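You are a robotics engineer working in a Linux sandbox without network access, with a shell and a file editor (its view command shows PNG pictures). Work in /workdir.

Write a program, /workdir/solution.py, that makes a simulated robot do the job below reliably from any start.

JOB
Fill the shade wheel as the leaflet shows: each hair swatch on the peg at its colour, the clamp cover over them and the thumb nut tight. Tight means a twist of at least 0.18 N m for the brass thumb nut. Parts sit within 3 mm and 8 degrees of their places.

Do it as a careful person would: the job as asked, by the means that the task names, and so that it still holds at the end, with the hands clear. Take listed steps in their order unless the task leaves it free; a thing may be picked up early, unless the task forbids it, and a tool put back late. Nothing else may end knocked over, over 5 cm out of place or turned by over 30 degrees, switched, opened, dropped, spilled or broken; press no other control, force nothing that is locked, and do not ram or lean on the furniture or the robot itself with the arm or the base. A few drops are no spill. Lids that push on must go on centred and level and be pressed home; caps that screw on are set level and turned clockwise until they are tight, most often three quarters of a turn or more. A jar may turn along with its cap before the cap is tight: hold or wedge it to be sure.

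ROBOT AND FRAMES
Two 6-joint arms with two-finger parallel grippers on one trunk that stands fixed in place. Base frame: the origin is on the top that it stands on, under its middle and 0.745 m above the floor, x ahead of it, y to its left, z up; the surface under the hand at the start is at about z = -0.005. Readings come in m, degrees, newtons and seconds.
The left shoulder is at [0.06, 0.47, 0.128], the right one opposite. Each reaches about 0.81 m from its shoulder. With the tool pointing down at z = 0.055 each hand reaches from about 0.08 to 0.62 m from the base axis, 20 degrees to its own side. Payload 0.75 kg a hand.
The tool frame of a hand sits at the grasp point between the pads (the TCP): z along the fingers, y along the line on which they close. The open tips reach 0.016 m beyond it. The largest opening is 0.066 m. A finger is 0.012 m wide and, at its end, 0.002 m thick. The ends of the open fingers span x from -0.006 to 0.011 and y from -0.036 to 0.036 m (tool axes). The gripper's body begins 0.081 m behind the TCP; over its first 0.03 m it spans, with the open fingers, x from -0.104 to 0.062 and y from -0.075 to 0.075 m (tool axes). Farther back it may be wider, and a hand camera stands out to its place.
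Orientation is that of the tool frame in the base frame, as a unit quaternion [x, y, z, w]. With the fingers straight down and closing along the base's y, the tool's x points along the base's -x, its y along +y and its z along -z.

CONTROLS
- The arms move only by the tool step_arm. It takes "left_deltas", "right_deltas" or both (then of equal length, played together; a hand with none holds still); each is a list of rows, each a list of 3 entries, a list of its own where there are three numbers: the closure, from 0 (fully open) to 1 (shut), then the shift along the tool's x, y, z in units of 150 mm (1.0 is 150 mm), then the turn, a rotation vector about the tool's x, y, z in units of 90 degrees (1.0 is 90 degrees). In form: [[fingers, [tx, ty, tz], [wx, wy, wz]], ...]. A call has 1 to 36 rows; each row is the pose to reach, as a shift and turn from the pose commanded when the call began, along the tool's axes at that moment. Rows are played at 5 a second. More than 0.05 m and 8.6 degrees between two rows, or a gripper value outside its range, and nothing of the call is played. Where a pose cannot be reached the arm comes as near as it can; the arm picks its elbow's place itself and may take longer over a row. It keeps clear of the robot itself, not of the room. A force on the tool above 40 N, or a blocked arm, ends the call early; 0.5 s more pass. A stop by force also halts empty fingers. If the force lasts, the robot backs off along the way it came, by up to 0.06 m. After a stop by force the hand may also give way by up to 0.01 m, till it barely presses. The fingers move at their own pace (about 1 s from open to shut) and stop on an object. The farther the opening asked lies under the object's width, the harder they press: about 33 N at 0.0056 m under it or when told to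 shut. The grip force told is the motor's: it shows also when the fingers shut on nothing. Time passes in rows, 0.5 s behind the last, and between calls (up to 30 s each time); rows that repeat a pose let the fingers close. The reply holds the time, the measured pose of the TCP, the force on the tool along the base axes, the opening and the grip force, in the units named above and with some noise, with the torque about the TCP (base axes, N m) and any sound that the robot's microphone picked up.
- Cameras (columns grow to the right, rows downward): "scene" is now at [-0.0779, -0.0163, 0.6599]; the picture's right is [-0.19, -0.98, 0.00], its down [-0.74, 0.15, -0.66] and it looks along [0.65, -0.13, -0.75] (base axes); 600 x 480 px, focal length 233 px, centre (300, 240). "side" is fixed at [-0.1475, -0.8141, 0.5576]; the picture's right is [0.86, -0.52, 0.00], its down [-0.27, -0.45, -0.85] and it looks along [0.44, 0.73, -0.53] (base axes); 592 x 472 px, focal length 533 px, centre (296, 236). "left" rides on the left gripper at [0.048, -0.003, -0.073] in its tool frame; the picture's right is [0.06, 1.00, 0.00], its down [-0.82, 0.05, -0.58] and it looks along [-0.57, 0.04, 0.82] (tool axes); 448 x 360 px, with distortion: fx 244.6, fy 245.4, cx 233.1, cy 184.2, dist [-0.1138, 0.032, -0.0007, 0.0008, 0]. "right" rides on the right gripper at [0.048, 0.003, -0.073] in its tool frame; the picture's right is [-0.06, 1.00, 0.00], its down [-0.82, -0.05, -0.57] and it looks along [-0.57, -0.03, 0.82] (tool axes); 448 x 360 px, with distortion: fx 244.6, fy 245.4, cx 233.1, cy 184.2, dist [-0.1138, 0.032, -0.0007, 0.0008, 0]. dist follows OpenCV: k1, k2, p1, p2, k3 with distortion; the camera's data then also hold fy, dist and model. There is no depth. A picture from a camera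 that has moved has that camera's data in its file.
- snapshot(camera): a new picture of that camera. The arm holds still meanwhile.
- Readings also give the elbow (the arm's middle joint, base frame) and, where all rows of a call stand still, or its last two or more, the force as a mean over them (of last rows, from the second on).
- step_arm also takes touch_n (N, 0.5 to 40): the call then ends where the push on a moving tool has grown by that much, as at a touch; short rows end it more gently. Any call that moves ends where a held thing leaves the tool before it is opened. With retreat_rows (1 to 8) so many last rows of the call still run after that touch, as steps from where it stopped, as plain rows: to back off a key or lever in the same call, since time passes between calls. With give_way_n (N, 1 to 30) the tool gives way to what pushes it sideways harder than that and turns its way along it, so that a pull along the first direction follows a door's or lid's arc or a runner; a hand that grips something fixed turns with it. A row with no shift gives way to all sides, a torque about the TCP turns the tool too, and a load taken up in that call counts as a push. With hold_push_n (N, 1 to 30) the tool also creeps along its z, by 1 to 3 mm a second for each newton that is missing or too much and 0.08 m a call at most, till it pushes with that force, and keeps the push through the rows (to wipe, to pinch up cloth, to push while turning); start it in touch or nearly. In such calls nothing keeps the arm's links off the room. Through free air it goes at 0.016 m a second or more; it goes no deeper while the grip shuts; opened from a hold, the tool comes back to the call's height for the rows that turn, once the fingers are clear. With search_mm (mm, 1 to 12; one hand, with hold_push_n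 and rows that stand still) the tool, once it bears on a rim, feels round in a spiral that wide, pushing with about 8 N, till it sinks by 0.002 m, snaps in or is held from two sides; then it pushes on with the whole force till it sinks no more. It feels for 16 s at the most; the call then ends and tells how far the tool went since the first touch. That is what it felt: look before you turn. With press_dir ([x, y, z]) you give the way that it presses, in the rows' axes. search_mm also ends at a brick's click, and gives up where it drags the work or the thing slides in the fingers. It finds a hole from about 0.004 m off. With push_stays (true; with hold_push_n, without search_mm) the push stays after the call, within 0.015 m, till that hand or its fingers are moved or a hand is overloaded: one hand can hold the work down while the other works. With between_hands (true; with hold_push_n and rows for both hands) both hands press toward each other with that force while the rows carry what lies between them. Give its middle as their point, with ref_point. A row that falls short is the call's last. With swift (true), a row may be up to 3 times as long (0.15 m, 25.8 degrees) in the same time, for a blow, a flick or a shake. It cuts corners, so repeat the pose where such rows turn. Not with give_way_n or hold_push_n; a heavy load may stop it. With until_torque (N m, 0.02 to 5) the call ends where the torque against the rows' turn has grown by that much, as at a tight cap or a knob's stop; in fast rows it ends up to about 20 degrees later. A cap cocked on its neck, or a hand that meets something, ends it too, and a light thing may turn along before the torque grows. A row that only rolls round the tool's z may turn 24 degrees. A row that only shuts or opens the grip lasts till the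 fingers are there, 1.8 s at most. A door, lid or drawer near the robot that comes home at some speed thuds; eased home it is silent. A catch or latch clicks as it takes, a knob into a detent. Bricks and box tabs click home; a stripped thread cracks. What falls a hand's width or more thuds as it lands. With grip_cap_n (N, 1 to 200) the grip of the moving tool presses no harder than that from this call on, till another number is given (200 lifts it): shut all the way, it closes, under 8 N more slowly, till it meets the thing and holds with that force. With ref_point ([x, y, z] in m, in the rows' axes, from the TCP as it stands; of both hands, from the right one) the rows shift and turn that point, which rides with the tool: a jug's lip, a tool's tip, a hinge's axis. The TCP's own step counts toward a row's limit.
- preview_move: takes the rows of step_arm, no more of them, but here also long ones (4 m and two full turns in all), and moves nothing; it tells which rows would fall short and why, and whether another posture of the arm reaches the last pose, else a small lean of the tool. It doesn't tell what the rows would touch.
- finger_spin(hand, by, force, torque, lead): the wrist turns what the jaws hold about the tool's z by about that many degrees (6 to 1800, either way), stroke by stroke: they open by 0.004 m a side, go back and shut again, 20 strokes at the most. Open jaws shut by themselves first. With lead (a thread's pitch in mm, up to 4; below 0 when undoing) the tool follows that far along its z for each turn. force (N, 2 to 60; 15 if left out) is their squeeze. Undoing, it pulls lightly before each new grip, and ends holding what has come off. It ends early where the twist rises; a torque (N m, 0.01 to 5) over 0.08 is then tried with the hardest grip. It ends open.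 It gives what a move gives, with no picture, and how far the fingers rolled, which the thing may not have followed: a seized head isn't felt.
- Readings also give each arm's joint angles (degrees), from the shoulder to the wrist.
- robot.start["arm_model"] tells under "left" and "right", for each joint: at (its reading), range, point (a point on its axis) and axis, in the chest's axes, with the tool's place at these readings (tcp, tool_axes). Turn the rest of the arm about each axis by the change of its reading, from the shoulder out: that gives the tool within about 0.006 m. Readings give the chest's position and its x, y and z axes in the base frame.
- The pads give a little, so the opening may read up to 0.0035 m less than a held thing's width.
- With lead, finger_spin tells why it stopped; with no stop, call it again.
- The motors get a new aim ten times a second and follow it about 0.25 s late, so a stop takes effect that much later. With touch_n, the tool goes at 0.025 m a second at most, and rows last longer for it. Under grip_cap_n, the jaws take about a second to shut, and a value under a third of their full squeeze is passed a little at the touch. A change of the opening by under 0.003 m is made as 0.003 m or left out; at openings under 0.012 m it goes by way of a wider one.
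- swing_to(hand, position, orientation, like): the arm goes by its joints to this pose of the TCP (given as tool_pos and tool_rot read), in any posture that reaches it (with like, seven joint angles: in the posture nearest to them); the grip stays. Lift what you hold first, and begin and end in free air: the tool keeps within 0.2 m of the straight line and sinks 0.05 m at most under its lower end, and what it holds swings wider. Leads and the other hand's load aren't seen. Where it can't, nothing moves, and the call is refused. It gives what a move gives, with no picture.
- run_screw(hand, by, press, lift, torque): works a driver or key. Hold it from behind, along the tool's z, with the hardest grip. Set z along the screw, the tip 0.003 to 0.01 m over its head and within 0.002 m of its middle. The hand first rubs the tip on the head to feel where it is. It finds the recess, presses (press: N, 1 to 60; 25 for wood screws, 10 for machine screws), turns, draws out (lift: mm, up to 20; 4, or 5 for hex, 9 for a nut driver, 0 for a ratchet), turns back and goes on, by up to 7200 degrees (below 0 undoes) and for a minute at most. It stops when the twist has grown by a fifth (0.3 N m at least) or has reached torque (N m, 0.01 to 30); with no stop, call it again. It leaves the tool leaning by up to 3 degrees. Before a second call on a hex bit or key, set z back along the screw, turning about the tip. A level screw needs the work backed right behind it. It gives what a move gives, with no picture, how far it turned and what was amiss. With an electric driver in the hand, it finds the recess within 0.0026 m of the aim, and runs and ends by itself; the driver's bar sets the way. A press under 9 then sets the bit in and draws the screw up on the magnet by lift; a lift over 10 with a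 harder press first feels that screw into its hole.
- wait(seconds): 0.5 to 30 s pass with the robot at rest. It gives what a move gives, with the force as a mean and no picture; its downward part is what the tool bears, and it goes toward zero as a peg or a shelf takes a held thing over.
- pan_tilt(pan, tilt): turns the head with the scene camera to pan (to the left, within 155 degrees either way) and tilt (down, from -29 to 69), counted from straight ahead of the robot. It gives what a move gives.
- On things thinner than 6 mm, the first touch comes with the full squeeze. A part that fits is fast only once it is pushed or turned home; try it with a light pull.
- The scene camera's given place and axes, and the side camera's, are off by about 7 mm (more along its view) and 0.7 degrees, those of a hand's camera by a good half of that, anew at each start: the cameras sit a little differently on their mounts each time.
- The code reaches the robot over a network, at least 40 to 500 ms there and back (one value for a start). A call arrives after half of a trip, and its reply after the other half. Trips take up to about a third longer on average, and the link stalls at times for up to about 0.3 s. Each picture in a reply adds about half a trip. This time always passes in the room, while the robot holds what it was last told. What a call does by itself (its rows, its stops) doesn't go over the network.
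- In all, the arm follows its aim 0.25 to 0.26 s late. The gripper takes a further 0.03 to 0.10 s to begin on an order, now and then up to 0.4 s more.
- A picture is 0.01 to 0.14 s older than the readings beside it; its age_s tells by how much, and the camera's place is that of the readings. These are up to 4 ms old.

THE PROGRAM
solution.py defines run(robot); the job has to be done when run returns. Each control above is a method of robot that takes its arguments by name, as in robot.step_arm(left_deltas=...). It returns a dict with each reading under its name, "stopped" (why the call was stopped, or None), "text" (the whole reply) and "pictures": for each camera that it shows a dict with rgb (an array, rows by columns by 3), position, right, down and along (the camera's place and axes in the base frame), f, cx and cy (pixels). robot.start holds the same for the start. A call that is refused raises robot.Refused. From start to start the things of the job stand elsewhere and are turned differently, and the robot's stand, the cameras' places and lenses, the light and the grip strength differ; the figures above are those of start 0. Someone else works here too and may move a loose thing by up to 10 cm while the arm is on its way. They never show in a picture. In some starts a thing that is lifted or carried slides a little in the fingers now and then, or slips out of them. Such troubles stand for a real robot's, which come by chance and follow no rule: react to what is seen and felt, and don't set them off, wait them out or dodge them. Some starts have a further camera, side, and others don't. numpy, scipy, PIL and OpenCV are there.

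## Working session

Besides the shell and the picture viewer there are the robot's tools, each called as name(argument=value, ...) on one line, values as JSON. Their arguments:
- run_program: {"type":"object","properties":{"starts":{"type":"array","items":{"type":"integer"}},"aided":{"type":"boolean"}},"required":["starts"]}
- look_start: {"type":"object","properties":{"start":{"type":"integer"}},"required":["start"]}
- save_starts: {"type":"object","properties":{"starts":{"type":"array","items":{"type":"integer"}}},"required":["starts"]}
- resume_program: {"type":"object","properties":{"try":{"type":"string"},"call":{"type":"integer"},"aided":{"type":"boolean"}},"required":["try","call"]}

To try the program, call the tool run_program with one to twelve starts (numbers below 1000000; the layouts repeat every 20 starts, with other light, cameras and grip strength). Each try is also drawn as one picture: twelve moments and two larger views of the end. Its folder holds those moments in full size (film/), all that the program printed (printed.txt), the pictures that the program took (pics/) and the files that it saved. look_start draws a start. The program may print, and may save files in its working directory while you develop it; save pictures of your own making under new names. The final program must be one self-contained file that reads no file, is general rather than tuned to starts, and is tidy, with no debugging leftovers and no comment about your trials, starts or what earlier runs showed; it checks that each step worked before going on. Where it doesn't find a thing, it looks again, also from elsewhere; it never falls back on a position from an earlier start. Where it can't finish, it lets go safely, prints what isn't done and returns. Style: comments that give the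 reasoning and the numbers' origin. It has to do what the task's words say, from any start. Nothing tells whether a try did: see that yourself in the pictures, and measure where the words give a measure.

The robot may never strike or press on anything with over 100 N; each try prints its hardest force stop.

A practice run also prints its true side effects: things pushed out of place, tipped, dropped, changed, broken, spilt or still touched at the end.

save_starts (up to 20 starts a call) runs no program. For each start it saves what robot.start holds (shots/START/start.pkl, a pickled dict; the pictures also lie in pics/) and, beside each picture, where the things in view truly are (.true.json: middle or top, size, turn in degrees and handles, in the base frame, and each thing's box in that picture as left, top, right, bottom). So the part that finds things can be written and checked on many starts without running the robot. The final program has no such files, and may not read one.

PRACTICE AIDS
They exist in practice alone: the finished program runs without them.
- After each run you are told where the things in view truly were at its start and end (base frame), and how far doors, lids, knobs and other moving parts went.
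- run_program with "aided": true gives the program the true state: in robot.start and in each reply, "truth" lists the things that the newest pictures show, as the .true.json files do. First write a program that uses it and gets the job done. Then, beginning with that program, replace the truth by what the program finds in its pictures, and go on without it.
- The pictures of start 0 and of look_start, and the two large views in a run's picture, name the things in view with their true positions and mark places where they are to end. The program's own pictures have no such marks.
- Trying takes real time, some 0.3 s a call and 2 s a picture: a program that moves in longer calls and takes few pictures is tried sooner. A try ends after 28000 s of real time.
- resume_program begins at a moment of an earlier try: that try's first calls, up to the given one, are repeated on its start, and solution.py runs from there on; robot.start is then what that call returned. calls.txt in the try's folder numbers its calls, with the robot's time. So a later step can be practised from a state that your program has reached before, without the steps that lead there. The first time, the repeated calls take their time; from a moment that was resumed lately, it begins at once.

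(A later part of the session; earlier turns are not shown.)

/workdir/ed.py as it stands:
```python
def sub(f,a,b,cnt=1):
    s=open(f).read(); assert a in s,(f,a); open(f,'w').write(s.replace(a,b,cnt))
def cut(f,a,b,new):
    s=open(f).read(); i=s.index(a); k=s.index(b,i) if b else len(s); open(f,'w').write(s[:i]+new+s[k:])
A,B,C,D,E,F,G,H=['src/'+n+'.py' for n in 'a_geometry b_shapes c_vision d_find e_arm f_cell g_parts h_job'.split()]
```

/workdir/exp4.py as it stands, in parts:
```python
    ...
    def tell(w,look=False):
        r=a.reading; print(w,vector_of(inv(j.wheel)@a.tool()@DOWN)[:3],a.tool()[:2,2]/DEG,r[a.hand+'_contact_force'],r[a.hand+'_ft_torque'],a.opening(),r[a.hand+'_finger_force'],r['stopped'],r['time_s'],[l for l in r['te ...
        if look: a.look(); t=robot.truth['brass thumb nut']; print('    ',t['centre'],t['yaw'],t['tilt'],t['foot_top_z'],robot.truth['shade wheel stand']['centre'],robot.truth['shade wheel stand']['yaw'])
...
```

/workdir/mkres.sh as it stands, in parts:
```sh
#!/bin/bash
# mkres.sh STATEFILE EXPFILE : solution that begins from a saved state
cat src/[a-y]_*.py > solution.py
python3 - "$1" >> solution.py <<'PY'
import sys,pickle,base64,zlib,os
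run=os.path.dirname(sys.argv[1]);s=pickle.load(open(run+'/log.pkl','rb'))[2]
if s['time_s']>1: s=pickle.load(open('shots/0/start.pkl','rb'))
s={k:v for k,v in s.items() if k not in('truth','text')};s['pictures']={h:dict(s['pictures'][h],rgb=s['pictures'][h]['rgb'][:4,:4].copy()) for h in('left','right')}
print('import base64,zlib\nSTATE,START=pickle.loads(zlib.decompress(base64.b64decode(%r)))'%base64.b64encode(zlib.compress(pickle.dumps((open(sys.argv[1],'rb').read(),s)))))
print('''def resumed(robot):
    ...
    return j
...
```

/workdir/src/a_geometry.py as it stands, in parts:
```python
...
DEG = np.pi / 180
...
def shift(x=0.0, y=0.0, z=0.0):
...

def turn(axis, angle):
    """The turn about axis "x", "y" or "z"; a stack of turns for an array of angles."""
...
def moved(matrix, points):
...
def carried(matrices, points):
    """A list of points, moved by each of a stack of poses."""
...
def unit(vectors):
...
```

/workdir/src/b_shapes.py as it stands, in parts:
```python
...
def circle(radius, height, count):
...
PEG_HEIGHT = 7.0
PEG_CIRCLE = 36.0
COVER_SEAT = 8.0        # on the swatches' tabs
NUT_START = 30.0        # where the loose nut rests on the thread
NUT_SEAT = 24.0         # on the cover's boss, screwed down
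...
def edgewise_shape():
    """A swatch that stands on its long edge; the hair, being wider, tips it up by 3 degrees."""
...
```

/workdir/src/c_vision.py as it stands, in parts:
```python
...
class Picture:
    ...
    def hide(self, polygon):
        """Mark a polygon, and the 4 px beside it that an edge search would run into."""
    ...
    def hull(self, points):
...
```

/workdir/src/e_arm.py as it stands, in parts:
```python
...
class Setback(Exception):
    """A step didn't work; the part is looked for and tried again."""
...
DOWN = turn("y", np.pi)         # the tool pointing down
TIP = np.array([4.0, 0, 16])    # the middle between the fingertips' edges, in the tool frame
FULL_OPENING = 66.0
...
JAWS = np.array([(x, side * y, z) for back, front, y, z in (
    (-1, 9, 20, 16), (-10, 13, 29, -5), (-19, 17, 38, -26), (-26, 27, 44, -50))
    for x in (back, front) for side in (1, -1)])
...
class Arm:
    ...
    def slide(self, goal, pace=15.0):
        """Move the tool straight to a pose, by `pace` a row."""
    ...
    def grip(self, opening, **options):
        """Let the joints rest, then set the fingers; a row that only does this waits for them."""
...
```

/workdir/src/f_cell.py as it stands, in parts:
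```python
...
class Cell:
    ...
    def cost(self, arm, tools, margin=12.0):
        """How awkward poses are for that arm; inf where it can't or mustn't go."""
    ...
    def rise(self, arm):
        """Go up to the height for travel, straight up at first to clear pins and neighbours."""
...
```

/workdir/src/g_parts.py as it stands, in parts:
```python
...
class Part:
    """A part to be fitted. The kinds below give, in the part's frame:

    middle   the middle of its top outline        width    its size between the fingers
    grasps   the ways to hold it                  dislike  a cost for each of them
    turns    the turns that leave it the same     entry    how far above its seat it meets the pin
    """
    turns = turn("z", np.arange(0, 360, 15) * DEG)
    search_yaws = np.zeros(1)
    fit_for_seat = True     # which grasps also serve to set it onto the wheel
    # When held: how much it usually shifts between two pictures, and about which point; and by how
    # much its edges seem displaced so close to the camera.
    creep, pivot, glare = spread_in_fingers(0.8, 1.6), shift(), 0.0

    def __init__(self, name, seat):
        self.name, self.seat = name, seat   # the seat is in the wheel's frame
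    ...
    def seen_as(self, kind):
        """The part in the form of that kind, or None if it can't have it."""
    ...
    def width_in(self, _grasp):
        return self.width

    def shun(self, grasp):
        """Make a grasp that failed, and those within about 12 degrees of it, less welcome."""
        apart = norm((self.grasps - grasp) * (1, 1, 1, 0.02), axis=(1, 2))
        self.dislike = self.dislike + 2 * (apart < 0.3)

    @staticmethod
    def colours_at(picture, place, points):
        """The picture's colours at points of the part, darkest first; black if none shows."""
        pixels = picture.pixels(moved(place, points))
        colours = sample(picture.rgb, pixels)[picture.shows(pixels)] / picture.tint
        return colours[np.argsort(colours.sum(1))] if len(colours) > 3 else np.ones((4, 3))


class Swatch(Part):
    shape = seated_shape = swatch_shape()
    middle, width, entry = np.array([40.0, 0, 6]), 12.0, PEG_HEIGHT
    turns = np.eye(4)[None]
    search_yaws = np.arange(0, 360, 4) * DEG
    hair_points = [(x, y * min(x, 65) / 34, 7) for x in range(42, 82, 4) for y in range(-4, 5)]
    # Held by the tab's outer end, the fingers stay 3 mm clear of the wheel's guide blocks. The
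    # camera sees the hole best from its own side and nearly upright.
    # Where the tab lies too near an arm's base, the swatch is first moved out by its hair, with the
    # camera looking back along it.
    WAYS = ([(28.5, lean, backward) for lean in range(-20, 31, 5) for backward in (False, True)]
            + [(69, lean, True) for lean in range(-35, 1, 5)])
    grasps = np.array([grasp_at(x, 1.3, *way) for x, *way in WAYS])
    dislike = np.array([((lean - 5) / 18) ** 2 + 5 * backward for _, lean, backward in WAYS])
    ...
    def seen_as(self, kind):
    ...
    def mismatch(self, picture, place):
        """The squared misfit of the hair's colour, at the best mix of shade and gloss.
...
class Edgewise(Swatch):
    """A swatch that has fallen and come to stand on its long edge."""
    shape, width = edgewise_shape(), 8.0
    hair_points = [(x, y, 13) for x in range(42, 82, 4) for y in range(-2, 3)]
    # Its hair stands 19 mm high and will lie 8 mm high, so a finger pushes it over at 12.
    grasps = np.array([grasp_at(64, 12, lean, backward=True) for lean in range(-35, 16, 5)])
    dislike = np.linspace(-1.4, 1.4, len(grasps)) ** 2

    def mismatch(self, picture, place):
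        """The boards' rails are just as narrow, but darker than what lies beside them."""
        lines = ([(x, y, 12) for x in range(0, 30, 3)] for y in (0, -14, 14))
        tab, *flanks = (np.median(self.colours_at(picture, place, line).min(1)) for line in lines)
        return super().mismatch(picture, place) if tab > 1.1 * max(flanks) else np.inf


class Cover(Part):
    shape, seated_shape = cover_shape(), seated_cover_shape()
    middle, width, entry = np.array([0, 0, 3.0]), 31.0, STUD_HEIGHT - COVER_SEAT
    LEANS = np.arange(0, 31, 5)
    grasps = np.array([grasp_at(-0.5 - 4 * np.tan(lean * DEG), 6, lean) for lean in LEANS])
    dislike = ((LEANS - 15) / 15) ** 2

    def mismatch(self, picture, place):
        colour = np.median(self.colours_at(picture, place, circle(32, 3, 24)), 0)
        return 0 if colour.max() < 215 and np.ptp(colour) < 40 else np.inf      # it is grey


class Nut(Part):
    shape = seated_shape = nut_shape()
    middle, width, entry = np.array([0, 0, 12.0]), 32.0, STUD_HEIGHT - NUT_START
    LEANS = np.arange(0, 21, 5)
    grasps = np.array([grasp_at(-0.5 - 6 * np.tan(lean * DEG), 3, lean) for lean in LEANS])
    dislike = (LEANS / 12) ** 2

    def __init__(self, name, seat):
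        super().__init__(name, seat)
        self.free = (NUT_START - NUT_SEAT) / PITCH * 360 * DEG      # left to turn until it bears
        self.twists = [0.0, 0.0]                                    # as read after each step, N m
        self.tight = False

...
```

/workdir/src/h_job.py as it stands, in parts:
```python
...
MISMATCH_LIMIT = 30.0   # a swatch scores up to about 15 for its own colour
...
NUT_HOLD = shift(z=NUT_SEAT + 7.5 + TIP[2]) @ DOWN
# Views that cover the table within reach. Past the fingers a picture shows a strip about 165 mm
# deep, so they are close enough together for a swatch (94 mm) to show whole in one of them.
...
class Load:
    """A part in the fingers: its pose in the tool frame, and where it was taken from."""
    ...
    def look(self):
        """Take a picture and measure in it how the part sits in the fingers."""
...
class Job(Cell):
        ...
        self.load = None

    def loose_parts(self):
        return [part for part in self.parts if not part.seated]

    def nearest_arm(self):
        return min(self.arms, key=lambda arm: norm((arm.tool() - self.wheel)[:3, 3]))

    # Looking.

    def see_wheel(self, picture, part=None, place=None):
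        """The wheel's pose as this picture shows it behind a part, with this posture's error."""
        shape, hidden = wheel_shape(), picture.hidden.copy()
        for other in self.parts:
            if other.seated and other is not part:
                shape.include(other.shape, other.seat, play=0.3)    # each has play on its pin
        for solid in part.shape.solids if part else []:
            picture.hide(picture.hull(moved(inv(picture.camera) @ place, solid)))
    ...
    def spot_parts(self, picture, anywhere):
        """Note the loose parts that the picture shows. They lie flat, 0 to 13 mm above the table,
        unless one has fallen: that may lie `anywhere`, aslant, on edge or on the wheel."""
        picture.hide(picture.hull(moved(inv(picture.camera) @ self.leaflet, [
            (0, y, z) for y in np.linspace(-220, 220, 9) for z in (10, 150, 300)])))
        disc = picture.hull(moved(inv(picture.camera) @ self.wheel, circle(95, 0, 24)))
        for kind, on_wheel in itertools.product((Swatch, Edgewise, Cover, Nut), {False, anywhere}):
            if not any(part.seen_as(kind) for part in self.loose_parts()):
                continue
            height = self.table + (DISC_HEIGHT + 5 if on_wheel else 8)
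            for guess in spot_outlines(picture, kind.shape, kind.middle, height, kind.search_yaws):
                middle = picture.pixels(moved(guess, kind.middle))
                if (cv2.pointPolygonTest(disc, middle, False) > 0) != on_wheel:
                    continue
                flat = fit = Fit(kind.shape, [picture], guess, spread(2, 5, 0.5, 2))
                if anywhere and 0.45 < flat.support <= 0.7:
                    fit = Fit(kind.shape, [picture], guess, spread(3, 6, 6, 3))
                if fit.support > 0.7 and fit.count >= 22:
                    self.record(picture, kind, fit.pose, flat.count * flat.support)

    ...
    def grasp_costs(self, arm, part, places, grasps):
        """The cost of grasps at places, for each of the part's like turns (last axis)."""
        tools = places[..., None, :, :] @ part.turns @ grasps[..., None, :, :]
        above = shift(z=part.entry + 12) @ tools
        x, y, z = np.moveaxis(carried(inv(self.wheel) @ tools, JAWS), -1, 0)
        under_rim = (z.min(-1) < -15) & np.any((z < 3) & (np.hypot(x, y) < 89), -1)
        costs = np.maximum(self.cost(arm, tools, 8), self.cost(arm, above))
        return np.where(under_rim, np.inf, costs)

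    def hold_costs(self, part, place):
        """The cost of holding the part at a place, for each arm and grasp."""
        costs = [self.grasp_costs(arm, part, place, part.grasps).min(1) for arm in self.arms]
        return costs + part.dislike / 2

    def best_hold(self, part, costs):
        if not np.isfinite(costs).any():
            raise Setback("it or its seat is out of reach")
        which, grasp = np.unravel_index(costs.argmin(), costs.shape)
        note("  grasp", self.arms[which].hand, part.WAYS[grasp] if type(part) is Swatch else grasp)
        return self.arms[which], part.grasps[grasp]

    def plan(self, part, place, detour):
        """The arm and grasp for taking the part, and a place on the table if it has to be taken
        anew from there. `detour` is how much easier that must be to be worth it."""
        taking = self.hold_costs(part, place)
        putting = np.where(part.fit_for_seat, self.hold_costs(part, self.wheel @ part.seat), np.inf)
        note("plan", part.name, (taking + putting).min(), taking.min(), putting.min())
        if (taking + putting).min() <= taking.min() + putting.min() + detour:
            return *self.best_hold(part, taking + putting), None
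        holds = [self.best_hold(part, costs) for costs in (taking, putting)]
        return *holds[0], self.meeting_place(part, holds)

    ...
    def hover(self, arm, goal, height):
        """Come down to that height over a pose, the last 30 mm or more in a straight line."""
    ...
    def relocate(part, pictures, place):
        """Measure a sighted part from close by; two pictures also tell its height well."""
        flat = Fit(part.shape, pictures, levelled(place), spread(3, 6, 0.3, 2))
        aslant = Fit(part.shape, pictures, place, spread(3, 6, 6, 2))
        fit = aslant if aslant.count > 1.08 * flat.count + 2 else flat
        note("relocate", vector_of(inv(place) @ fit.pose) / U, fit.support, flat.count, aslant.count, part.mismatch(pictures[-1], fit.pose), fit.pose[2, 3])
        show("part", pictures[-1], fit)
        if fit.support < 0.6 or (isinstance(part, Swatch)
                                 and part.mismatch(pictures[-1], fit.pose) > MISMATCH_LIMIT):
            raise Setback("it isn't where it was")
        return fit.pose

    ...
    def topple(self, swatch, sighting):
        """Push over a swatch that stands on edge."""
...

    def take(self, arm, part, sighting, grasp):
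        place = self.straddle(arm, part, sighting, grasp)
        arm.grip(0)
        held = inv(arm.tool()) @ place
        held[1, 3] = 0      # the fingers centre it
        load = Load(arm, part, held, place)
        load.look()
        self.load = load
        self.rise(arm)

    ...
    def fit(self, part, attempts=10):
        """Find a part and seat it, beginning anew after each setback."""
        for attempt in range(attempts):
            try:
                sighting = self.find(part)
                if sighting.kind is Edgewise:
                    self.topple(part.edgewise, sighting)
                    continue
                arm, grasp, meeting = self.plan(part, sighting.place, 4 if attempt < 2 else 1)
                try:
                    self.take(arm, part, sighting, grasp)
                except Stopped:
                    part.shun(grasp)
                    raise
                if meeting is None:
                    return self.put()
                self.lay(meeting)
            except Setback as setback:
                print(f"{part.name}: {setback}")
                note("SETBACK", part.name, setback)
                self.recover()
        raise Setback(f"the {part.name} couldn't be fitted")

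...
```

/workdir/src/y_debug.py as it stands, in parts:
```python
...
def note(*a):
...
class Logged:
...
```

View /workdir/v/a.png

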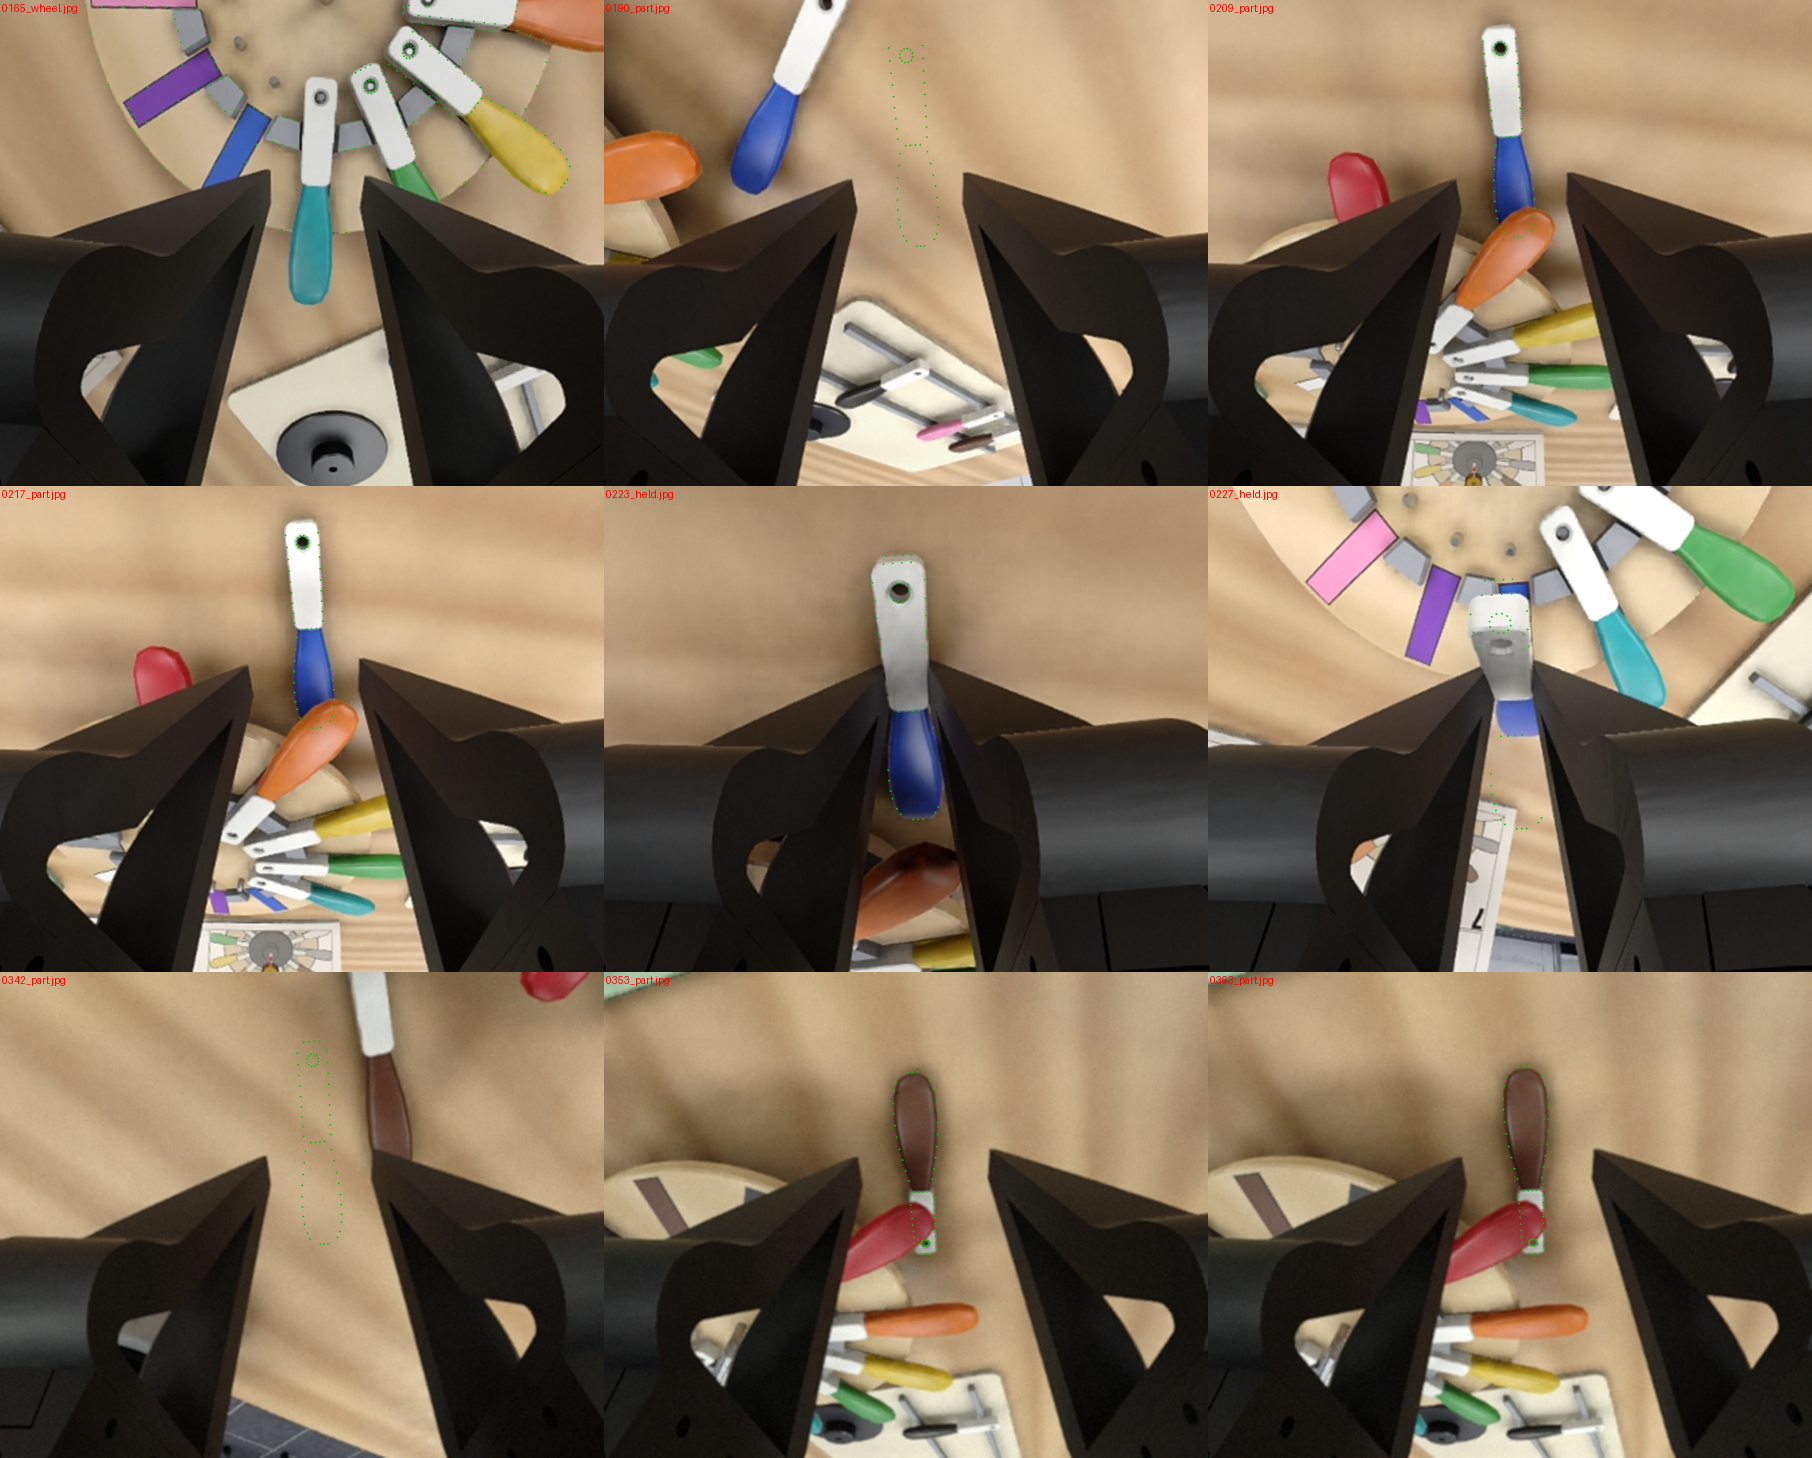

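```bash
cd /workdir && for f in runs/0{1,2,3}*/printed.txt; do n=$(grep -v "^Done\|^\[" $f | grep "where it was" | sort | uniq -c | tr '\n' ';' | tr -s ' '); [ -n "$n" ] && echo "$f $n" | cut -c1-170; done; cat src/a_geometry.py | sed -n '/^def /,$p' | grep -A2 "^def " | grep -v "^--" | head -50; sed -n '/^class Picture/,/^def /p' src/c_vision.py
```

```text
runs/010_start0/printed.txt  1 brown swatch it isn't where it was;
runs/014_start0/printed.txt  1 blue swatch: it isn't where it was;
runs/018_start21/printed.txt  2 thumb nut: it isn't where it was;
runs/018_start22/printed.txt  1 clamp cover: it isn't where it was;
runs/019_start23/printed.txt  1 brown swatch: it isn't where it was;
runs/019_start27/printed.txt  1 thumb nut: the wheel isn't where it was;
runs/024_start32/printed.txt  1 white swatch: it isn't where it was;
runs/026_start39/printed.txt  1 yellow swatch: it isn't where it was;
runs/027_start37/printed.txt  7 green swatch: it isn't where it was;
runs/030_start37/printed.txt  8 green swatch: it isn't where it was;
runs/032_start29/printed.txt  6 blue swatch: it isn't where it was;
runs/033_start24/printed.txt  1 black swatch: it isn't where it was; 1 blue swatch: it isn't where it was; 1 green swatch: it isn't where it was; 1 yellow swatch: it isn'
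runs/033_start25/printed.txt  1 black swatch: it isn't where it was; 4 brown swatch: it isn't where it was; 14 grey swatch: it isn't where it was; 1 pink swatch: it isn't
runs/033_start31/printed.txt  1 black swatch: it isn't where it was; 2 brown swatch: it isn't where it was; 5 green swatch: it isn't where it was; 1 grey swatch: it isn't
runs/035_start1047/printed.txt  1 thumb nut: it isn't where it was;
def pose(vector):
    """The pose for a shift followed by a rotation vector (six numbers)."""
    matrix = np.eye(4)
def vector_of(matrix):
    return np.r_[matrix[:3, 3], Rotation.from_matrix(matrix[:3, :3]).as_rotvec()]

def shift(x=0.0, y=0.0, z=0.0):
    matrix = np.eye(4)
    matrix[:3, 3] = x, y, z
def turn(axis, angle):
    """The turn about axis "x", "y" or "z"; a stack of turns for an array of angles."""
    i, j = {"x": (1, 2), "y": (2, 0), "z": (0, 1)}[axis]
def moved(matrix, points):
    return np.asarray(points, float) @ matrix[:3, :3].T + matrix[:3, 3]

def carried(matrices, points):
    """A list of points, moved by each of a stack of poses."""
    return points @ np.swapaxes(matrices[..., :3, :3], -1, -2) + matrices[..., None, :3, 3]
def unit(vectors):
    return vectors / (norm(vectors, axis=-1, keepdims=True) + 1e-12)

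def heading(matrix):
    return np.arctan2(matrix[..., 1, 0], matrix[..., 0, 0])

def levelled(matrix):
    return shift(*matrix[:3, 3]) @ turn("z", heading(matrix))

def spread(along, up, tilt, yaw):
    """How far a pose may be off, in mm and degrees."""
    return np.array([along, along, up, tilt * DEG, tilt * DEG, yaw * DEG])
def spread_in_fingers(slide, tip):
    """The same for a held part: the fingers fix it sideways, but it may slide and tip in them."""
    return np.array([slide, 0.7, slide, DEG, tip * DEG, DEG])
class Picture:
    """One picture with its lens. `camera` is the camera's pose; `hidden` marks covered pixels."""

    def __init__(self, data):
        self.rgb = data["rgb"].astype(np.float32)
        self.camera = shift(*1000 * np.asarray(data["position"]))
        axes = np.transpose([data["right"], data["down"], data["along"]])
        self.camera[:3, :3] = Rotation.from_matrix(axes).as_matrix()
        self.focal = np.array([data["f"], data.get("fy", data["f"])])
        self.centre = np.array([data["cx"], data["cy"]]) - 0.5      # counted from pixel middles
        self.lens = np.asarray(data.get("dist", np.zeros(5)))
        self.hidden = np.zeros(self.rgb.shape[:2], np.uint8)
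        self.joints = self.tint = None      # given by the arm that carries the camera

    def project(self, points):
        """Pixels of points given in the camera's frame."""
        depth = np.maximum(points[..., 2], 1.0)
        x, y = points[..., 0] / depth, points[..., 1] / depth
        k1, k2, p1, p2, _ = self.lens
        r2 = np.minimum(x * x + y * y, 3.0)     # the polynomial holds only near the picture
        gain = 1 + r2 * (k1 + r2 * k2) + 2 * np.clip(p1 * y + p2 * x, -0.1, 0.1)
        return np.stack([x * gain + p2 * r2, y * gain + p1 * r2], -1) * self.focal + self.centre

    def pixels(self, points):
        """Pixels of points given in the base frame."""
        return self.project(moved(inv(self.camera), points))

    def shows(self, pixels):
        inside = np.all((pixels > 3) & (pixels < np.array(self.hidden.shape[::-1]) - 4), axis=-1)
        return inside & (sample(self.hidden, pixels) == 0)

    def hide(self, polygon):
        """Mark a polygon, and the 4 px beside it that an edge search would run into."""
        polygon = np.clip(polygon, -5000, 5000).round().astype(np.int32)
        cv2.fillPoly(self.hidden, [polygon], 255)
        cv2.polylines(self.hidden, [polygon], True, 255, 8)

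    def hull(self, points):
        return cv2.convexHull(np.clip(self.project(points), -5000, 5000).round().astype(np.int32))


def sample(image, pixels):
```

```bash
cd /workdir && cat > x_p4.py <<'EOF'
def run(robot):
    robot = Logged(robot); j = resumed(robot)
    for a in j.arms: a.reading = robot.start; a.aim = None; a.closure = 0
    arm = j.arms[1]
    def truth(tag):
        arm.look(); T = robot.truth['brown hair swatch']
        print(tag, moved(arm.tool(), TIP), arm.reading['right_contact_force'], T['centre'], T['yaw'], T['tilt'])
    place = shift(253.5, -1.5, j.table) @ turn('z', -109 * DEG)
    point = moved(place, (72, 0, 8))
    out = unit((point - j.wheel[:3, 3]) * (1, 1, 0))
    best = []
    for back in (0, 1):
        tool = shift(*point) @ turn('z', np.arctan2(out[1], out[0])) @ turn('y', 30 * DEG) @ turn('z', np.pi * back) @ DOWN @ shift(*-TIP)
        best.append((float(j.cost(arm, tool, 8)), back, tool))
    print([b[:2] for b in best], j.table)
    tool = shift(z=2.5) @ min(best)[2]
    arm.grip(0)
    j.hover(arm, tool, 12); truth('hover')
    arm.slide(shift(z=-2.5) @ tool, pace=4); truth('press')
    for d in (20, 40, 60):
        arm.slide(shift(*d * out) @ shift(z=-2.5) @ tool, pace=6); truth('drag')
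    j.rise(arm); truth('up'); robot.snapshot(camera='scene')
EOF
./mkres.sh runs/042_start14061/state317.pkl x_p4.py
```

```text
(no output)
```

resume_program(try="042_start14061", call=348, aided=true)

```text
start 14061: the program ran to its end; ended at 399 s after 17 calls; force stops 0; side effects: none; picture: runs/043_start14061/film.png
truly, at the start (base frame, m): shade wheel stand middle [0.352, -0.015, 0.029], turned 104.0 degrees; red hair swatch middle [0.276, -0.224, 0.007], turned -11.0 degrees; orange hair swatch middle [0.248, -0.372, 0.007], turned -11.0 degrees; yellow hair swatch middle [0.319, 0.262, 0.007], turned -6.0 degrees; green hair swatch middle [0.238, -0.421, 0.007], turned -11.0 degrees; teal hair swatch middle [0.335, 0.411, 0.007], turned -6.0 degrees; blue hair swatch middle [0.308, 0.162, 0.007], turned -6.0 degrees; purple hair swatch middle [0.266, -0.273, 0.007], turned -11.0 degrees; pink hair swatch middle [0.324, 0.311, 0.007], turned -6.0 degrees; white hair swatch middle [0.285, -0.175, 0.007], turned -11.0 degrees; grey hair swatch middle [0.257, -0.322, 0.007], turned -11.0 degrees; brown hair swatch middle [0.33, 0.361, 0.007], turned -6.0 degrees; black hair swatch middle [0.313, 0.212, 0.007], turned -6.0 degrees; clamp cover middle [0.419, 0.183, 0.004], turned -6.0 degrees; brass thumb nut middle [0.38, -0.24, 0.004], turned -65.0 degrees; cream parts board middle [0.374, 0.281, -0.003], turned -96.0 degrees
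truly, at the end (base frame, m): shade wheel stand middle [0.352, -0.015, 0.029], turned 104.0 degrees; red hair swatch middle [0.278, -0.035, 0.038], turned -165.0 degrees; orange hair swatch middle [0.278, 0.006, 0.038], turned 164.0 degrees; yellow hair swatch middle [0.299, 0.04, 0.038], turned 134.0 degrees; green hair swatch middle [0.333, 0.059, 0.038], turned 104.0 degrees; teal hair swatch middle [0.374, 0.059, 0.038], turned 74.0 degrees; blue hair swatch middle [0.407, 0.039, 0.038], turned 44.0 degrees; purple hair swatch middle [0.427, 0.003, 0.038], turned 14.0 degrees; pink hair swatch middle [0.427, -0.037, 0.038], turned -16.0 degrees; white hair swatch middle [0.407, -0.071, 0.038], turned -46.0 degrees; grey hair swatch middle [0.371, -0.09, 0.038], turned -76.0 degrees; brown hair swatch middle [0.232, -0.045, -0.006], turned -111.0 degrees; black hair swatch middle [0.313, 0.212, 0.007], turned -6.0 degrees; clamp cover middle [0.419, 0.183, 0.004], turned -6.0 degrees; brass thumb nut middle [0.38, -0.24, 0.004], turned -65.0 degrees; green parts board middle [0.314, -0.308, -0.003], turned -101.0 degrees
[(0.5672250137662183, 0), (0.0, 1)] -7.445845976881294
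hover [227.63 -67.49  15.99] [0.4, 4.7, 6.2] [0.239, -0.041, -0.006] -109.0 0
press [229.74 -68.76   1.69] [-0.2, 5.2, 6.4] [0.239, -0.041, -0.006] -109.0 1
drag [211.84 -75.35  -0.38] [2.6, 15.3, -6.5] [0.232, -0.045, -0.006] -111.0 0
drag [193.41 -86.28  -0.92] [1.3, 15.1, -5.6] [0.232, -0.045, -0.006] -111.0 0
drag [174.63 -93.94  -0.97] [1.5, 16.0, -7.4] [0.232, -0.045, -0.006] -111.0 0
up [175.59 -92.85 121.17] [-0.3, -0.3, -10.2] [0.232, -0.045, -0.006] -111.0 0
```

```bash
cd /workdir && sed -i 's/shift(z=-2.5)/shift(z=-7.5)/g; s/(72, 0, 8)/(72, 4, 8)/' x_p4.py && ./mkres.sh runs/042_start14061/state317.pkl x_p4.py
```

```text
(no output)
```

resume_program(try="042_start14061", call=348, aided=true)

```text
start 14061: the program ran to its end; ended at 399 s after 17 calls; force stops 0; side effects: none; picture: runs/044_start14061/film.png
truly, at the start (base frame, m): shade wheel stand middle [0.352, -0.015, 0.029], turned 104.0 degrees; red hair swatch middle [0.276, -0.224, 0.007], turned -11.0 degrees; orange hair swatch middle [0.248, -0.372, 0.007], turned -11.0 degrees; yellow hair swatch middle [0.319, 0.262, 0.007], turned -6.0 degrees; green hair swatch middle [0.238, -0.421, 0.007], turned -11.0 degrees; teal hair swatch middle [0.335, 0.411, 0.007], turned -6.0 degrees; blue hair swatch middle [0.308, 0.162, 0.007], turned -6.0 degrees; purple hair swatch middle [0.266, -0.273, 0.007], turned -11.0 degrees; pink hair swatch middle [0.324, 0.311, 0.007], turned -6.0 degrees; white hair swatch middle [0.285, -0.175, 0.007], turned -11.0 degrees; grey hair swatch middle [0.257, -0.322, 0.007], turned -11.0 degrees; brown hair swatch middle [0.33, 0.361, 0.007], turned -6.0 degrees; black hair swatch middle [0.313, 0.212, 0.007], turned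 -6.0 degrees; clamp cover middle [0.419, 0.183, 0.004], turned -6.0 degrees; brass thumb nut middle [0.38, -0.24, 0.004], turned -65.0 degrees; cream parts board middle [0.374, 0.281, -0.003], turned -96.0 degrees
truly, at the end (base frame, m): shade wheel stand middle [0.352, -0.015, 0.029], turned 104.0 degrees; red hair swatch middle [0.278, -0.035, 0.038], turned -165.0 degrees; orange hair swatch middle [0.278, 0.006, 0.038], turned 164.0 degrees; yellow hair swatch middle [0.299, 0.04, 0.038], turned 134.0 degrees; green hair swatch middle [0.333, 0.059, 0.038], turned 104.0 degrees; teal hair swatch middle [0.374, 0.059, 0.038], turned 74.0 degrees; blue hair swatch middle [0.407, 0.039, 0.038], turned 44.0 degrees; purple hair swatch middle [0.427, 0.003, 0.038], turned 14.0 degrees; pink hair swatch middle [0.427, -0.037, 0.038], turned -16.0 degrees; white hair swatch middle [0.407, -0.071, 0.038], turned -46.0 degrees; grey hair swatch middle [0.371, -0.09, 0.038], turned -76.0 degrees; brown hair swatch middle [0.188, -0.066, -0.006], turned -113.0 degrees; black hair swatch middle [0.313, 0.212, 0.007], turned -6.0 degrees; clamp cover middle [0.419, 0.183, 0.004], turned -6.0 degrees; brass thumb nut middle [0.38, -0.24, 0.004], turned -65.0 degrees; green parts board middle [0.314, -0.308, -0.003], turned -101.0 degrees
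[(0.5672250137662183, 0), (0.0, 1)] -7.445845976881294
hover [232.75 -69.55  15.97] [0.5, 4.9, 5.8] [0.239, -0.041, -0.006] -109.0 0
press [234.20 -68.00   1.16] [-1.0, 0.5, 11.8] [0.24, -0.04, -0.005] -109.0 2
drag [218.97 -74.71   0.93] [4.4, 14.4, -2.8] [0.225, -0.046, -0.005] -110.0 2
drag [199.26 -84.64   0.98] [2.9, 12.1, -1.5] [0.206, -0.057, -0.005] -112.0 2
drag [180.44 -92.95   0.75] [3.1, 15.3, -2.3] [0.189, -0.065, -0.005] -113.0 2
up [181.43 -91.89 121.41] [-0.3, -0.3, -10.3] [0.188, -0.066, -0.006] -113.0 0
```

```bash
cd /workdir && sed -n '/^def plan_view/,/^def spot_wheel/p' src/d_find.py | head -90; python3 -c "
import pickle;L=pickle.load(open('layouts.pkl','rb'));print(type(L),str(L[0])[:400])"
```

```text
def plan_view(picture, height, cell):
    """The picture redrawn as a map of the table at that height: colours, validity, positions."""
    x, y = np.mgrid[20:620:cell, -700:700:cell]     # all that the arms can reach
    points = np.stack([x, y, np.full(x.shape, height)], -1)
    pixels = picture.pixels(points)
    seen = picture.shows(pixels) & (unit(points - picture.camera[:3, 3])[..., 2] < -0.5)
    left, top, width, length = cv2.boundingRect(seen.astype(np.uint8))
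    part = np.s_[top:top + length + 1, left:left + width + 1]
    return sample(picture.rgb, pixels[part]), seen[part], points[part]


def spot_wheel(picture, height, filled=0):
<class 'list'> ({'stopped': None, 'text': 'time_s: 0.0\nleft_tool_pos: [0.3067, 0.1778, 0.2518]\nleft_tool_rot: [0.0, 1.0, 0.004, -0.004]\nleft_contact_force: [-0.4, 0.1, 0.4]\nleft_ft_torque: [0.02, 0.04, 0.01]\nleft_opening: 0.066\nleft_finger_force: 0.1\nleft_joint angles: [49.8, 5.1, 0.0, 79.1, 0.0, 96.4, 49.8]\nleft_elbow: [0.1158, 0.404, 0.4221]\nright_tool_pos: [0.3286, -0.1327, 0.2738]\nright_tool_rot: [
```

```bash
cd /workdir && awk '/^def spot_outlines/{p=1;print;next} /^def |^# ---/{p=0} p' src/d_find.py; python3 -c "
import pickle;L=pickle.load(open('layouts.pkl','rb'));print(len(L),[str(x)[:300] for x in L[0][1:]])"; head -20 pl.py
```

```text
def spot_outlines(picture, shape, middle, height, yaws):
    """Rough poses, best first, at which a shape seems to lie flat with its foot at that height."""
    cell, half = 1.5, 36
    colours, seen, points = plan_view(picture, height + middle[2], cell)
    # Squared gradients tell an edge's direction whichever side is brighter; all but faint ones
    # count alike.
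    field = np.sum((cv2.Sobel(colours, -1, 0, 1) + 1j * cv2.Sobel(colours, -1, 1, 0)) ** 2, 2)
    field = np.pad(field / (abs(field) + 100.0 ** 2) * seen, half)
    size = [cv2.getOptimalDFTSize(length) for length in field.shape]
    spectrum = np.fft.fft2(field, size)
    edges = shape.elements[shape.elements[:, 6] <= 0]
    outward = np.cross(edges[:, 3:6], Z)
    outline = (edges[:, :3] + edges[:, 7:8] * outward - middle) @ (1, 1j, 0) / cell
    scores = []
    for spin in np.exp(1j * yaws):
        across = [np.exp(-(np.arange(-half, half + 1) - axis[:, None]) ** 2 / 1.5)
                  for axis in ((outline * spin).real, (outline * spin).imag)]
        template = (across[0].T * (outward @ (1, 1j, 0) * spin) ** 2) @ across[1]
        match = np.fft.ifft2(spectrum * np.fft.fft2(template.astype(np.complex64), size).conj())
        scores.append(match.real[:len(seen), :seen.shape[1]] / (1.5 * np.pi * len(edges)))
    best, which = np.max(scores, 0), np.argmax(scores, 0)
    peaks = np.argwhere((best == cv2.dilate(best, np.ones((7, 7)))) & (best > 0.28))
    peaks = sorted(map(tuple, peaks), key=lambda peak: -best[peak])[:24]
    return [shift(*points[peak]) @ turn("z", yaws[which[peak]]) @ shift(*-middle) for peak in peaks]


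20 ["{'shade wheel stand': {'name': 'shade wheel stand', 'centre': [0.273, -0.068, 0.034], 'size': [0.184, 0.184, 0.078], 'yaw': 86.0, 'tilt': 0, 'foot_top_z': [-0.005, 0.073], 'box': [-3, -7, 88, 99]}, 'red hair swatch': {'name': 'red hair swatch', 'centre': [0.265, -0.307, 0.012], 'size': [0.094, 0.02,", '[[ 8.80796777e-01 -6.97564737e-02  4.68327954e-01  4.95000000e+02]\n [ 6.15913106e-02  9.97564050e-01  3.27486807e-02 -1.80000000e+02]\n [-4.69471563e-01  0.00000000e+00  8.82947593e-01 -5.00000000e+00]\n [ 0.00000000e+00  0.00000000e+00  0.00000000e+00  1.00000000e+00]]']
from cov import *
rng=np.random.default_rng(1);DBG['out']='/tmp'
for s in (6,12,16,4,9,10):
    r,j,T=setup(s);j.wheel=j.wheel@turn('z',(T['shade wheel stand']['yaw']+90)*DEG);j.meeting_place=lambda *a:1
    for p in j.parts[:12]:
        t=T[p.name.replace(' ',' hair ')];o=[]
        for d in(0,-10,-20):
            pl=shift(*np.array(t['centre'])*1000-4*Z)@turn('z',t['yaw']*DEG)@shift(-40.3)
            sh=min(j.arms,key=lambda a:norm(a.shoulder-pl[:3,3])).shoulder
            pl=shift(*d*unit((pl[:3,3]-sh)[:2]))@pl
            try:
                a,g,m=j.plan(p,pl,4);o.append((a.hand[0],p.WAYS[np.argmin(norm(p.grasps-g,axis=(1,2)))],m,round(a.foot_gap(pl@g))))
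            except Setback: o.append(('-','-',0,-99))
        if min(x[3] for x in o)<15: print(s,p.name,o)
```

```bash
cd /workdir && rm -rf src_bak3 && cp -r src src_bak3 && python3 - <<'EOF'
from ed import *
# --- geometry of the overhang
sub(H,'''    # Looking.
''','''    # The wheel and its swatches stand out over the table, and a part may come to lie beneath.

    def overhang(self):
        """The disc and the hair on it, each as a list of points."""
        disc = np.vstack([circle(65, 0, 24), circle(92, 0, 48), circle(92, -6, 48)])
        hair = [moved(part.seat, part.shape.solids[1]) for part in self.parts[:12] if part.seated]
        return [moved(self.wheel, solid) for solid in [disc] + hair]

    def by_overhang(self, points):
        """Are they below the wheel's face, and within half a swatch of the hair's ends?"""
        x, y, z = np.moveaxis(points - self.wheel[:3, 3], -1, 0)
        return (z < -15) & (np.hypot(x, y) < HAIR_CIRCLE + 50)

    def hide_overhang(self, picture):
        for solid in self.overhang():
            picture.hide(picture.hull(moved(inv(picture.camera), solid)))

    def finger_gap(self, tools, opening):
        """How far the fingers stay from the overhang; they widen from the tips up, as in JAWS."""
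        x, y, z = np.moveaxis(carried(inv(tools), np.vstack(self.overhang())) - TIP, -1, 0)
        return np.max([z, x - 5 + 0.25 * z, -x - 5 + 0.42 * z,
                       abs(y) - opening / 2 - 1.5 + 0.43 * z], 0).min(-1)

    def way_out(self, part, place):
        """The level shift that frees a part from the overhang, with 6 mm to spare."""
        middle, outline = moved(place, part.middle), moved(place, np.vstack(part.shape.solids))
        outward = unit((middle - self.wheel[:3, 3]) * (1, 1, 0)) * self.by_overhang(middle)
        ways = np.arange(0, 130, 10)[:, None] * outward
        radii = norm((outline + ways[:, None] - self.wheel[:3, 3])[..., :2], axis=2)
        return ways[np.argmax(radii.min(1) > HAIR_CIRCLE + 6)]

    # Looking.
''')
sub(B,'''PEG_CIRCLE = 36.0
''','''PEG_CIRCLE = 36.0
HAIR_CIRCLE = 124.0     # where the seated swatches end
''')
# --- spotting
cut(H,'''        for kind, on_wheel in itertools.product((Swatch''','''            height = self.table + (DISC''','''        levels = (True, False) if anywhere else (False,)
        for on_wheel, kind in itertools.product(levels, (Swatch, Edgewise, Cover, Nut)):
            if not any(part.seen_as(kind) for part in self.loose_parts()):
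                continue
            if not on_wheel:
                self.hide_overhang(picture)
''')
# --- planning
cut(H,'''        x, y, z = np.moveaxis(carried(inv(self.wheel) @ tools, JAWS)''','''    def hold_costs''','''        costs = np.maximum(self.cost(arm, tools, 8), self.cost(arm, above))
        near = self.by_overhang(carried(tools, TIP[None])[..., 0, :])
        descent = np.array([shift(z=height) @ tools[near] for height in (0, 20, 40)])
        costs[near] += np.where(self.finger_gap(descent, part.width + 28).min(0) < 1.5, np.inf, 0)
        return costs

''')
sub(H,'''    def best_hold(self, part, costs):
        if not np.isfinite(costs).any():
            raise Setback("it or its seat is out of reach")
''','''    def taking_costs(self, part, place):
        freed = shift(*self.way_out(part, place)) @ place
        return np.maximum(self.hold_costs(part, place), self.hold_costs(part, freed))

    def best_hold(self, part, costs):
        if not np.isfinite(costs).any():
            raise Setback("it or its seat is out of reach")
''')
sub(H,'''        taking = self.hold_costs(part, place)
''','''        taking = self.taking_costs(part, place)
''')
# --- relocating
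sub(H,'''    @staticmethod
    def relocate(part, pictures, place):
        """Measure a sighted part from close by; two pictures also tell its height well."""
''','''    def relocate(self, part, pictures, place):
        """Measure a sighted part from close by; two pictures also tell its height well."""
        for picture in pictures if self.by_overhang(moved(place, part.middle)) else []:
            self.hide_overhang(picture)
''')
sub(H,'''        if fit.support < 0.6 or (isinstance(part, Swatch)
                                 and part.mismatch(pictures[-1], fit.pose) > MISMATCH_LIMIT):
            raise''','''        # It might be a neighbour; the mismatch is infinite where too little shows to tell.
        if fit.support < 0.6 or MISMATCH_LIMIT < part.mismatch(pictures[-1], fit.pose) < np.inf:
            raise''')
sub(H,'''    def take(self, arm, part, sighting, grasp):
''','''    def drag(self, part, place):
        """Draw a part from under the overhang, the shut fingertips pressing on its top."""
        options = []
        for spot in filter(self.by_overhang, moved(place, part.flats)):
            x, y, _ = outward = unit((spot - self.wheel[:3, 3]) * (1, 1, 0))
            # Aimed 5 mm too low, the soft arm presses with about 8 N.
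            aim = shift(*spot[:2], max(spot[2] - 8, self.table + part.flats[0][2] - 5))
            tools = aim @ turn("z", np.arctan2(y, x)) @ PRESSES
            paths = np.array([tools @ shift(z=-75), tools, shift(*50 * outward) @ tools])
            gap = self.finger_gap(tools, 0)
            risk = np.where(gap < 2, np.inf, 12 / np.maximum(gap, 2))
            for arm in self.arms:
                costs = self.cost(arm, paths, 2).max(0) + risk
                options.append((costs.min(), arm, paths[:, costs.argmin()]))
        options = [option for option in options if np.isfinite(option[0])]
        if not options:
            raise Setback("it is out of reach")
        _, arm, (before, press, end) = min(options, key=lambda option: option[0])
        note("DRAG", arm.hand, moved(inv(place) @ press, TIP), press[:3, 2], press[:3, 0], self.finger_gap(press, 0), _)
        self.rise(arm)
        arm.grip(0)
        self.hover(arm, before, 0)
        arm.slide(press, pace=6)
        arm.slide(end, pace=6)
        self.rise(arm)
        arm.grip(FULL_OPENING)

    def take(self, arm, part, sighting, grasp):
''')
sub(H,'''        load = Load(arm, part, held, place)
        load.look()
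        self.load = load
''','''        way_out = self.way_out(part, place)
        load = Load(arm, part, held, shift(*way_out) @ place)
        load.look()
        self.load = load
        if way_out.any():   # 24 mm up, it passes over other parts and under the disc
            arm.slide(shift(z=self.table + 24 - place[2, 3]) @ arm.tool(), pace=6)
            arm.slide(shift(*way_out) @ arm.tool(), pace=6)
''')
sub(H,'''                if sighting.kind is Edgewise:
                    self.topple(part.edgewise, sighting)
                    continue
''','''                form = part.seen_as(sighting.kind)
                if np.isinf(self.taking_costs(form, sighting.place)).all():
                    self.drag(form, sighting.place)
                    continue
                if form is not part:
                    self.topple(form, sighting)
                    continue
''')
sub(H,'''# Views that cover the table''','''# Ways to press on a point from the side of +x, with the fingertips' lowest corner or edge.
PRESSES = np.array([
    turn("z", side) @ turn("y", lean) @ shift(-5 * abs(np.cos(roll))) @ turn("z", roll) @ DOWN
    @ shift(*-TIP) for side, lean, roll in DEG * np.array(list(itertools.product(
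        range(-40, 41, 10), range(10, 51, 5), range(0, 360, 90))))])
# Views that cover the table''')
sub(G,'''    turns    the turns that leave it the same     entry    how far above its seat it meets the pin
''','''    turns    the turns that leave it the same     entry    how far above its seat it meets the pin
    flats    where a fingertip may press on it
''')
sub(G,'''    turns = np.eye(4)[None]
''','''    turns = np.eye(4)[None]
    flats = [(x, 0, 8) for x in (0, 25, 60, 77)]
''')
sub(G,'''    shape, width = edgewise_shape(), 8.0
''','''    shape, width, flats = edgewise_shape(), 8.0, [(x, 0, 12) for x in (0, 25, 60, 77)]
''')
sub(G,'''    LEANS = np.arange(0, 31, 5)
''','''    flats = np.vstack([circle(9, 16, 6), circle(36, 4, 12)])
    LEANS = np.arange(0, 31, 5)
''')
sub(G,'''    LEANS = np.arange(0, 21, 5)
''','''    flats = [(0, 0, 16)]
    LEANS = np.arange(0, 21, 5)
''')
EOF
head -20 cov.py
```

```text
from lib import *
import json,sys
def truth(s):
    T={}
    for f in glob.glob('shots/%d/pics/*.true.json'%s):
        d=json.load(open(f))
        for t in d.get('things',d): T[t['name']]=t
    return T
def setup(s):
    r=R();r.start=pickle.load(open('shots/%d/start.pkl'%s,'rb'));r.Refused=KeyError
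    j=Job(r);T=truth(s);w=T['shade wheel stand']
    j.wheel=shift(w['centre'][0]*1000,w['centre'][1]*1000,w['foot_top_z'][0]*1000+43)
    j.leaflet=spot_leaflet(Picture(r.start['pictures']['scene']),-5)[0]
    return r,j,T
def view(j,r,point):
    arm=min(j.arms,key=lambda a:norm(point-a.shoulder))
    tools=j.viewpoints(arm,point,310,(0,15,30,45))
    slant=np.arccos(unit((tools@arm.mount)[:,:3,3]-point)[:,2])
    costs=j.cost(arm,tools,20)+(slant/(25*DEG))**2+2*abs(heading(tools@DOWN))
    costs[tools[:,2,3]<j.table+130]=np.inf
```

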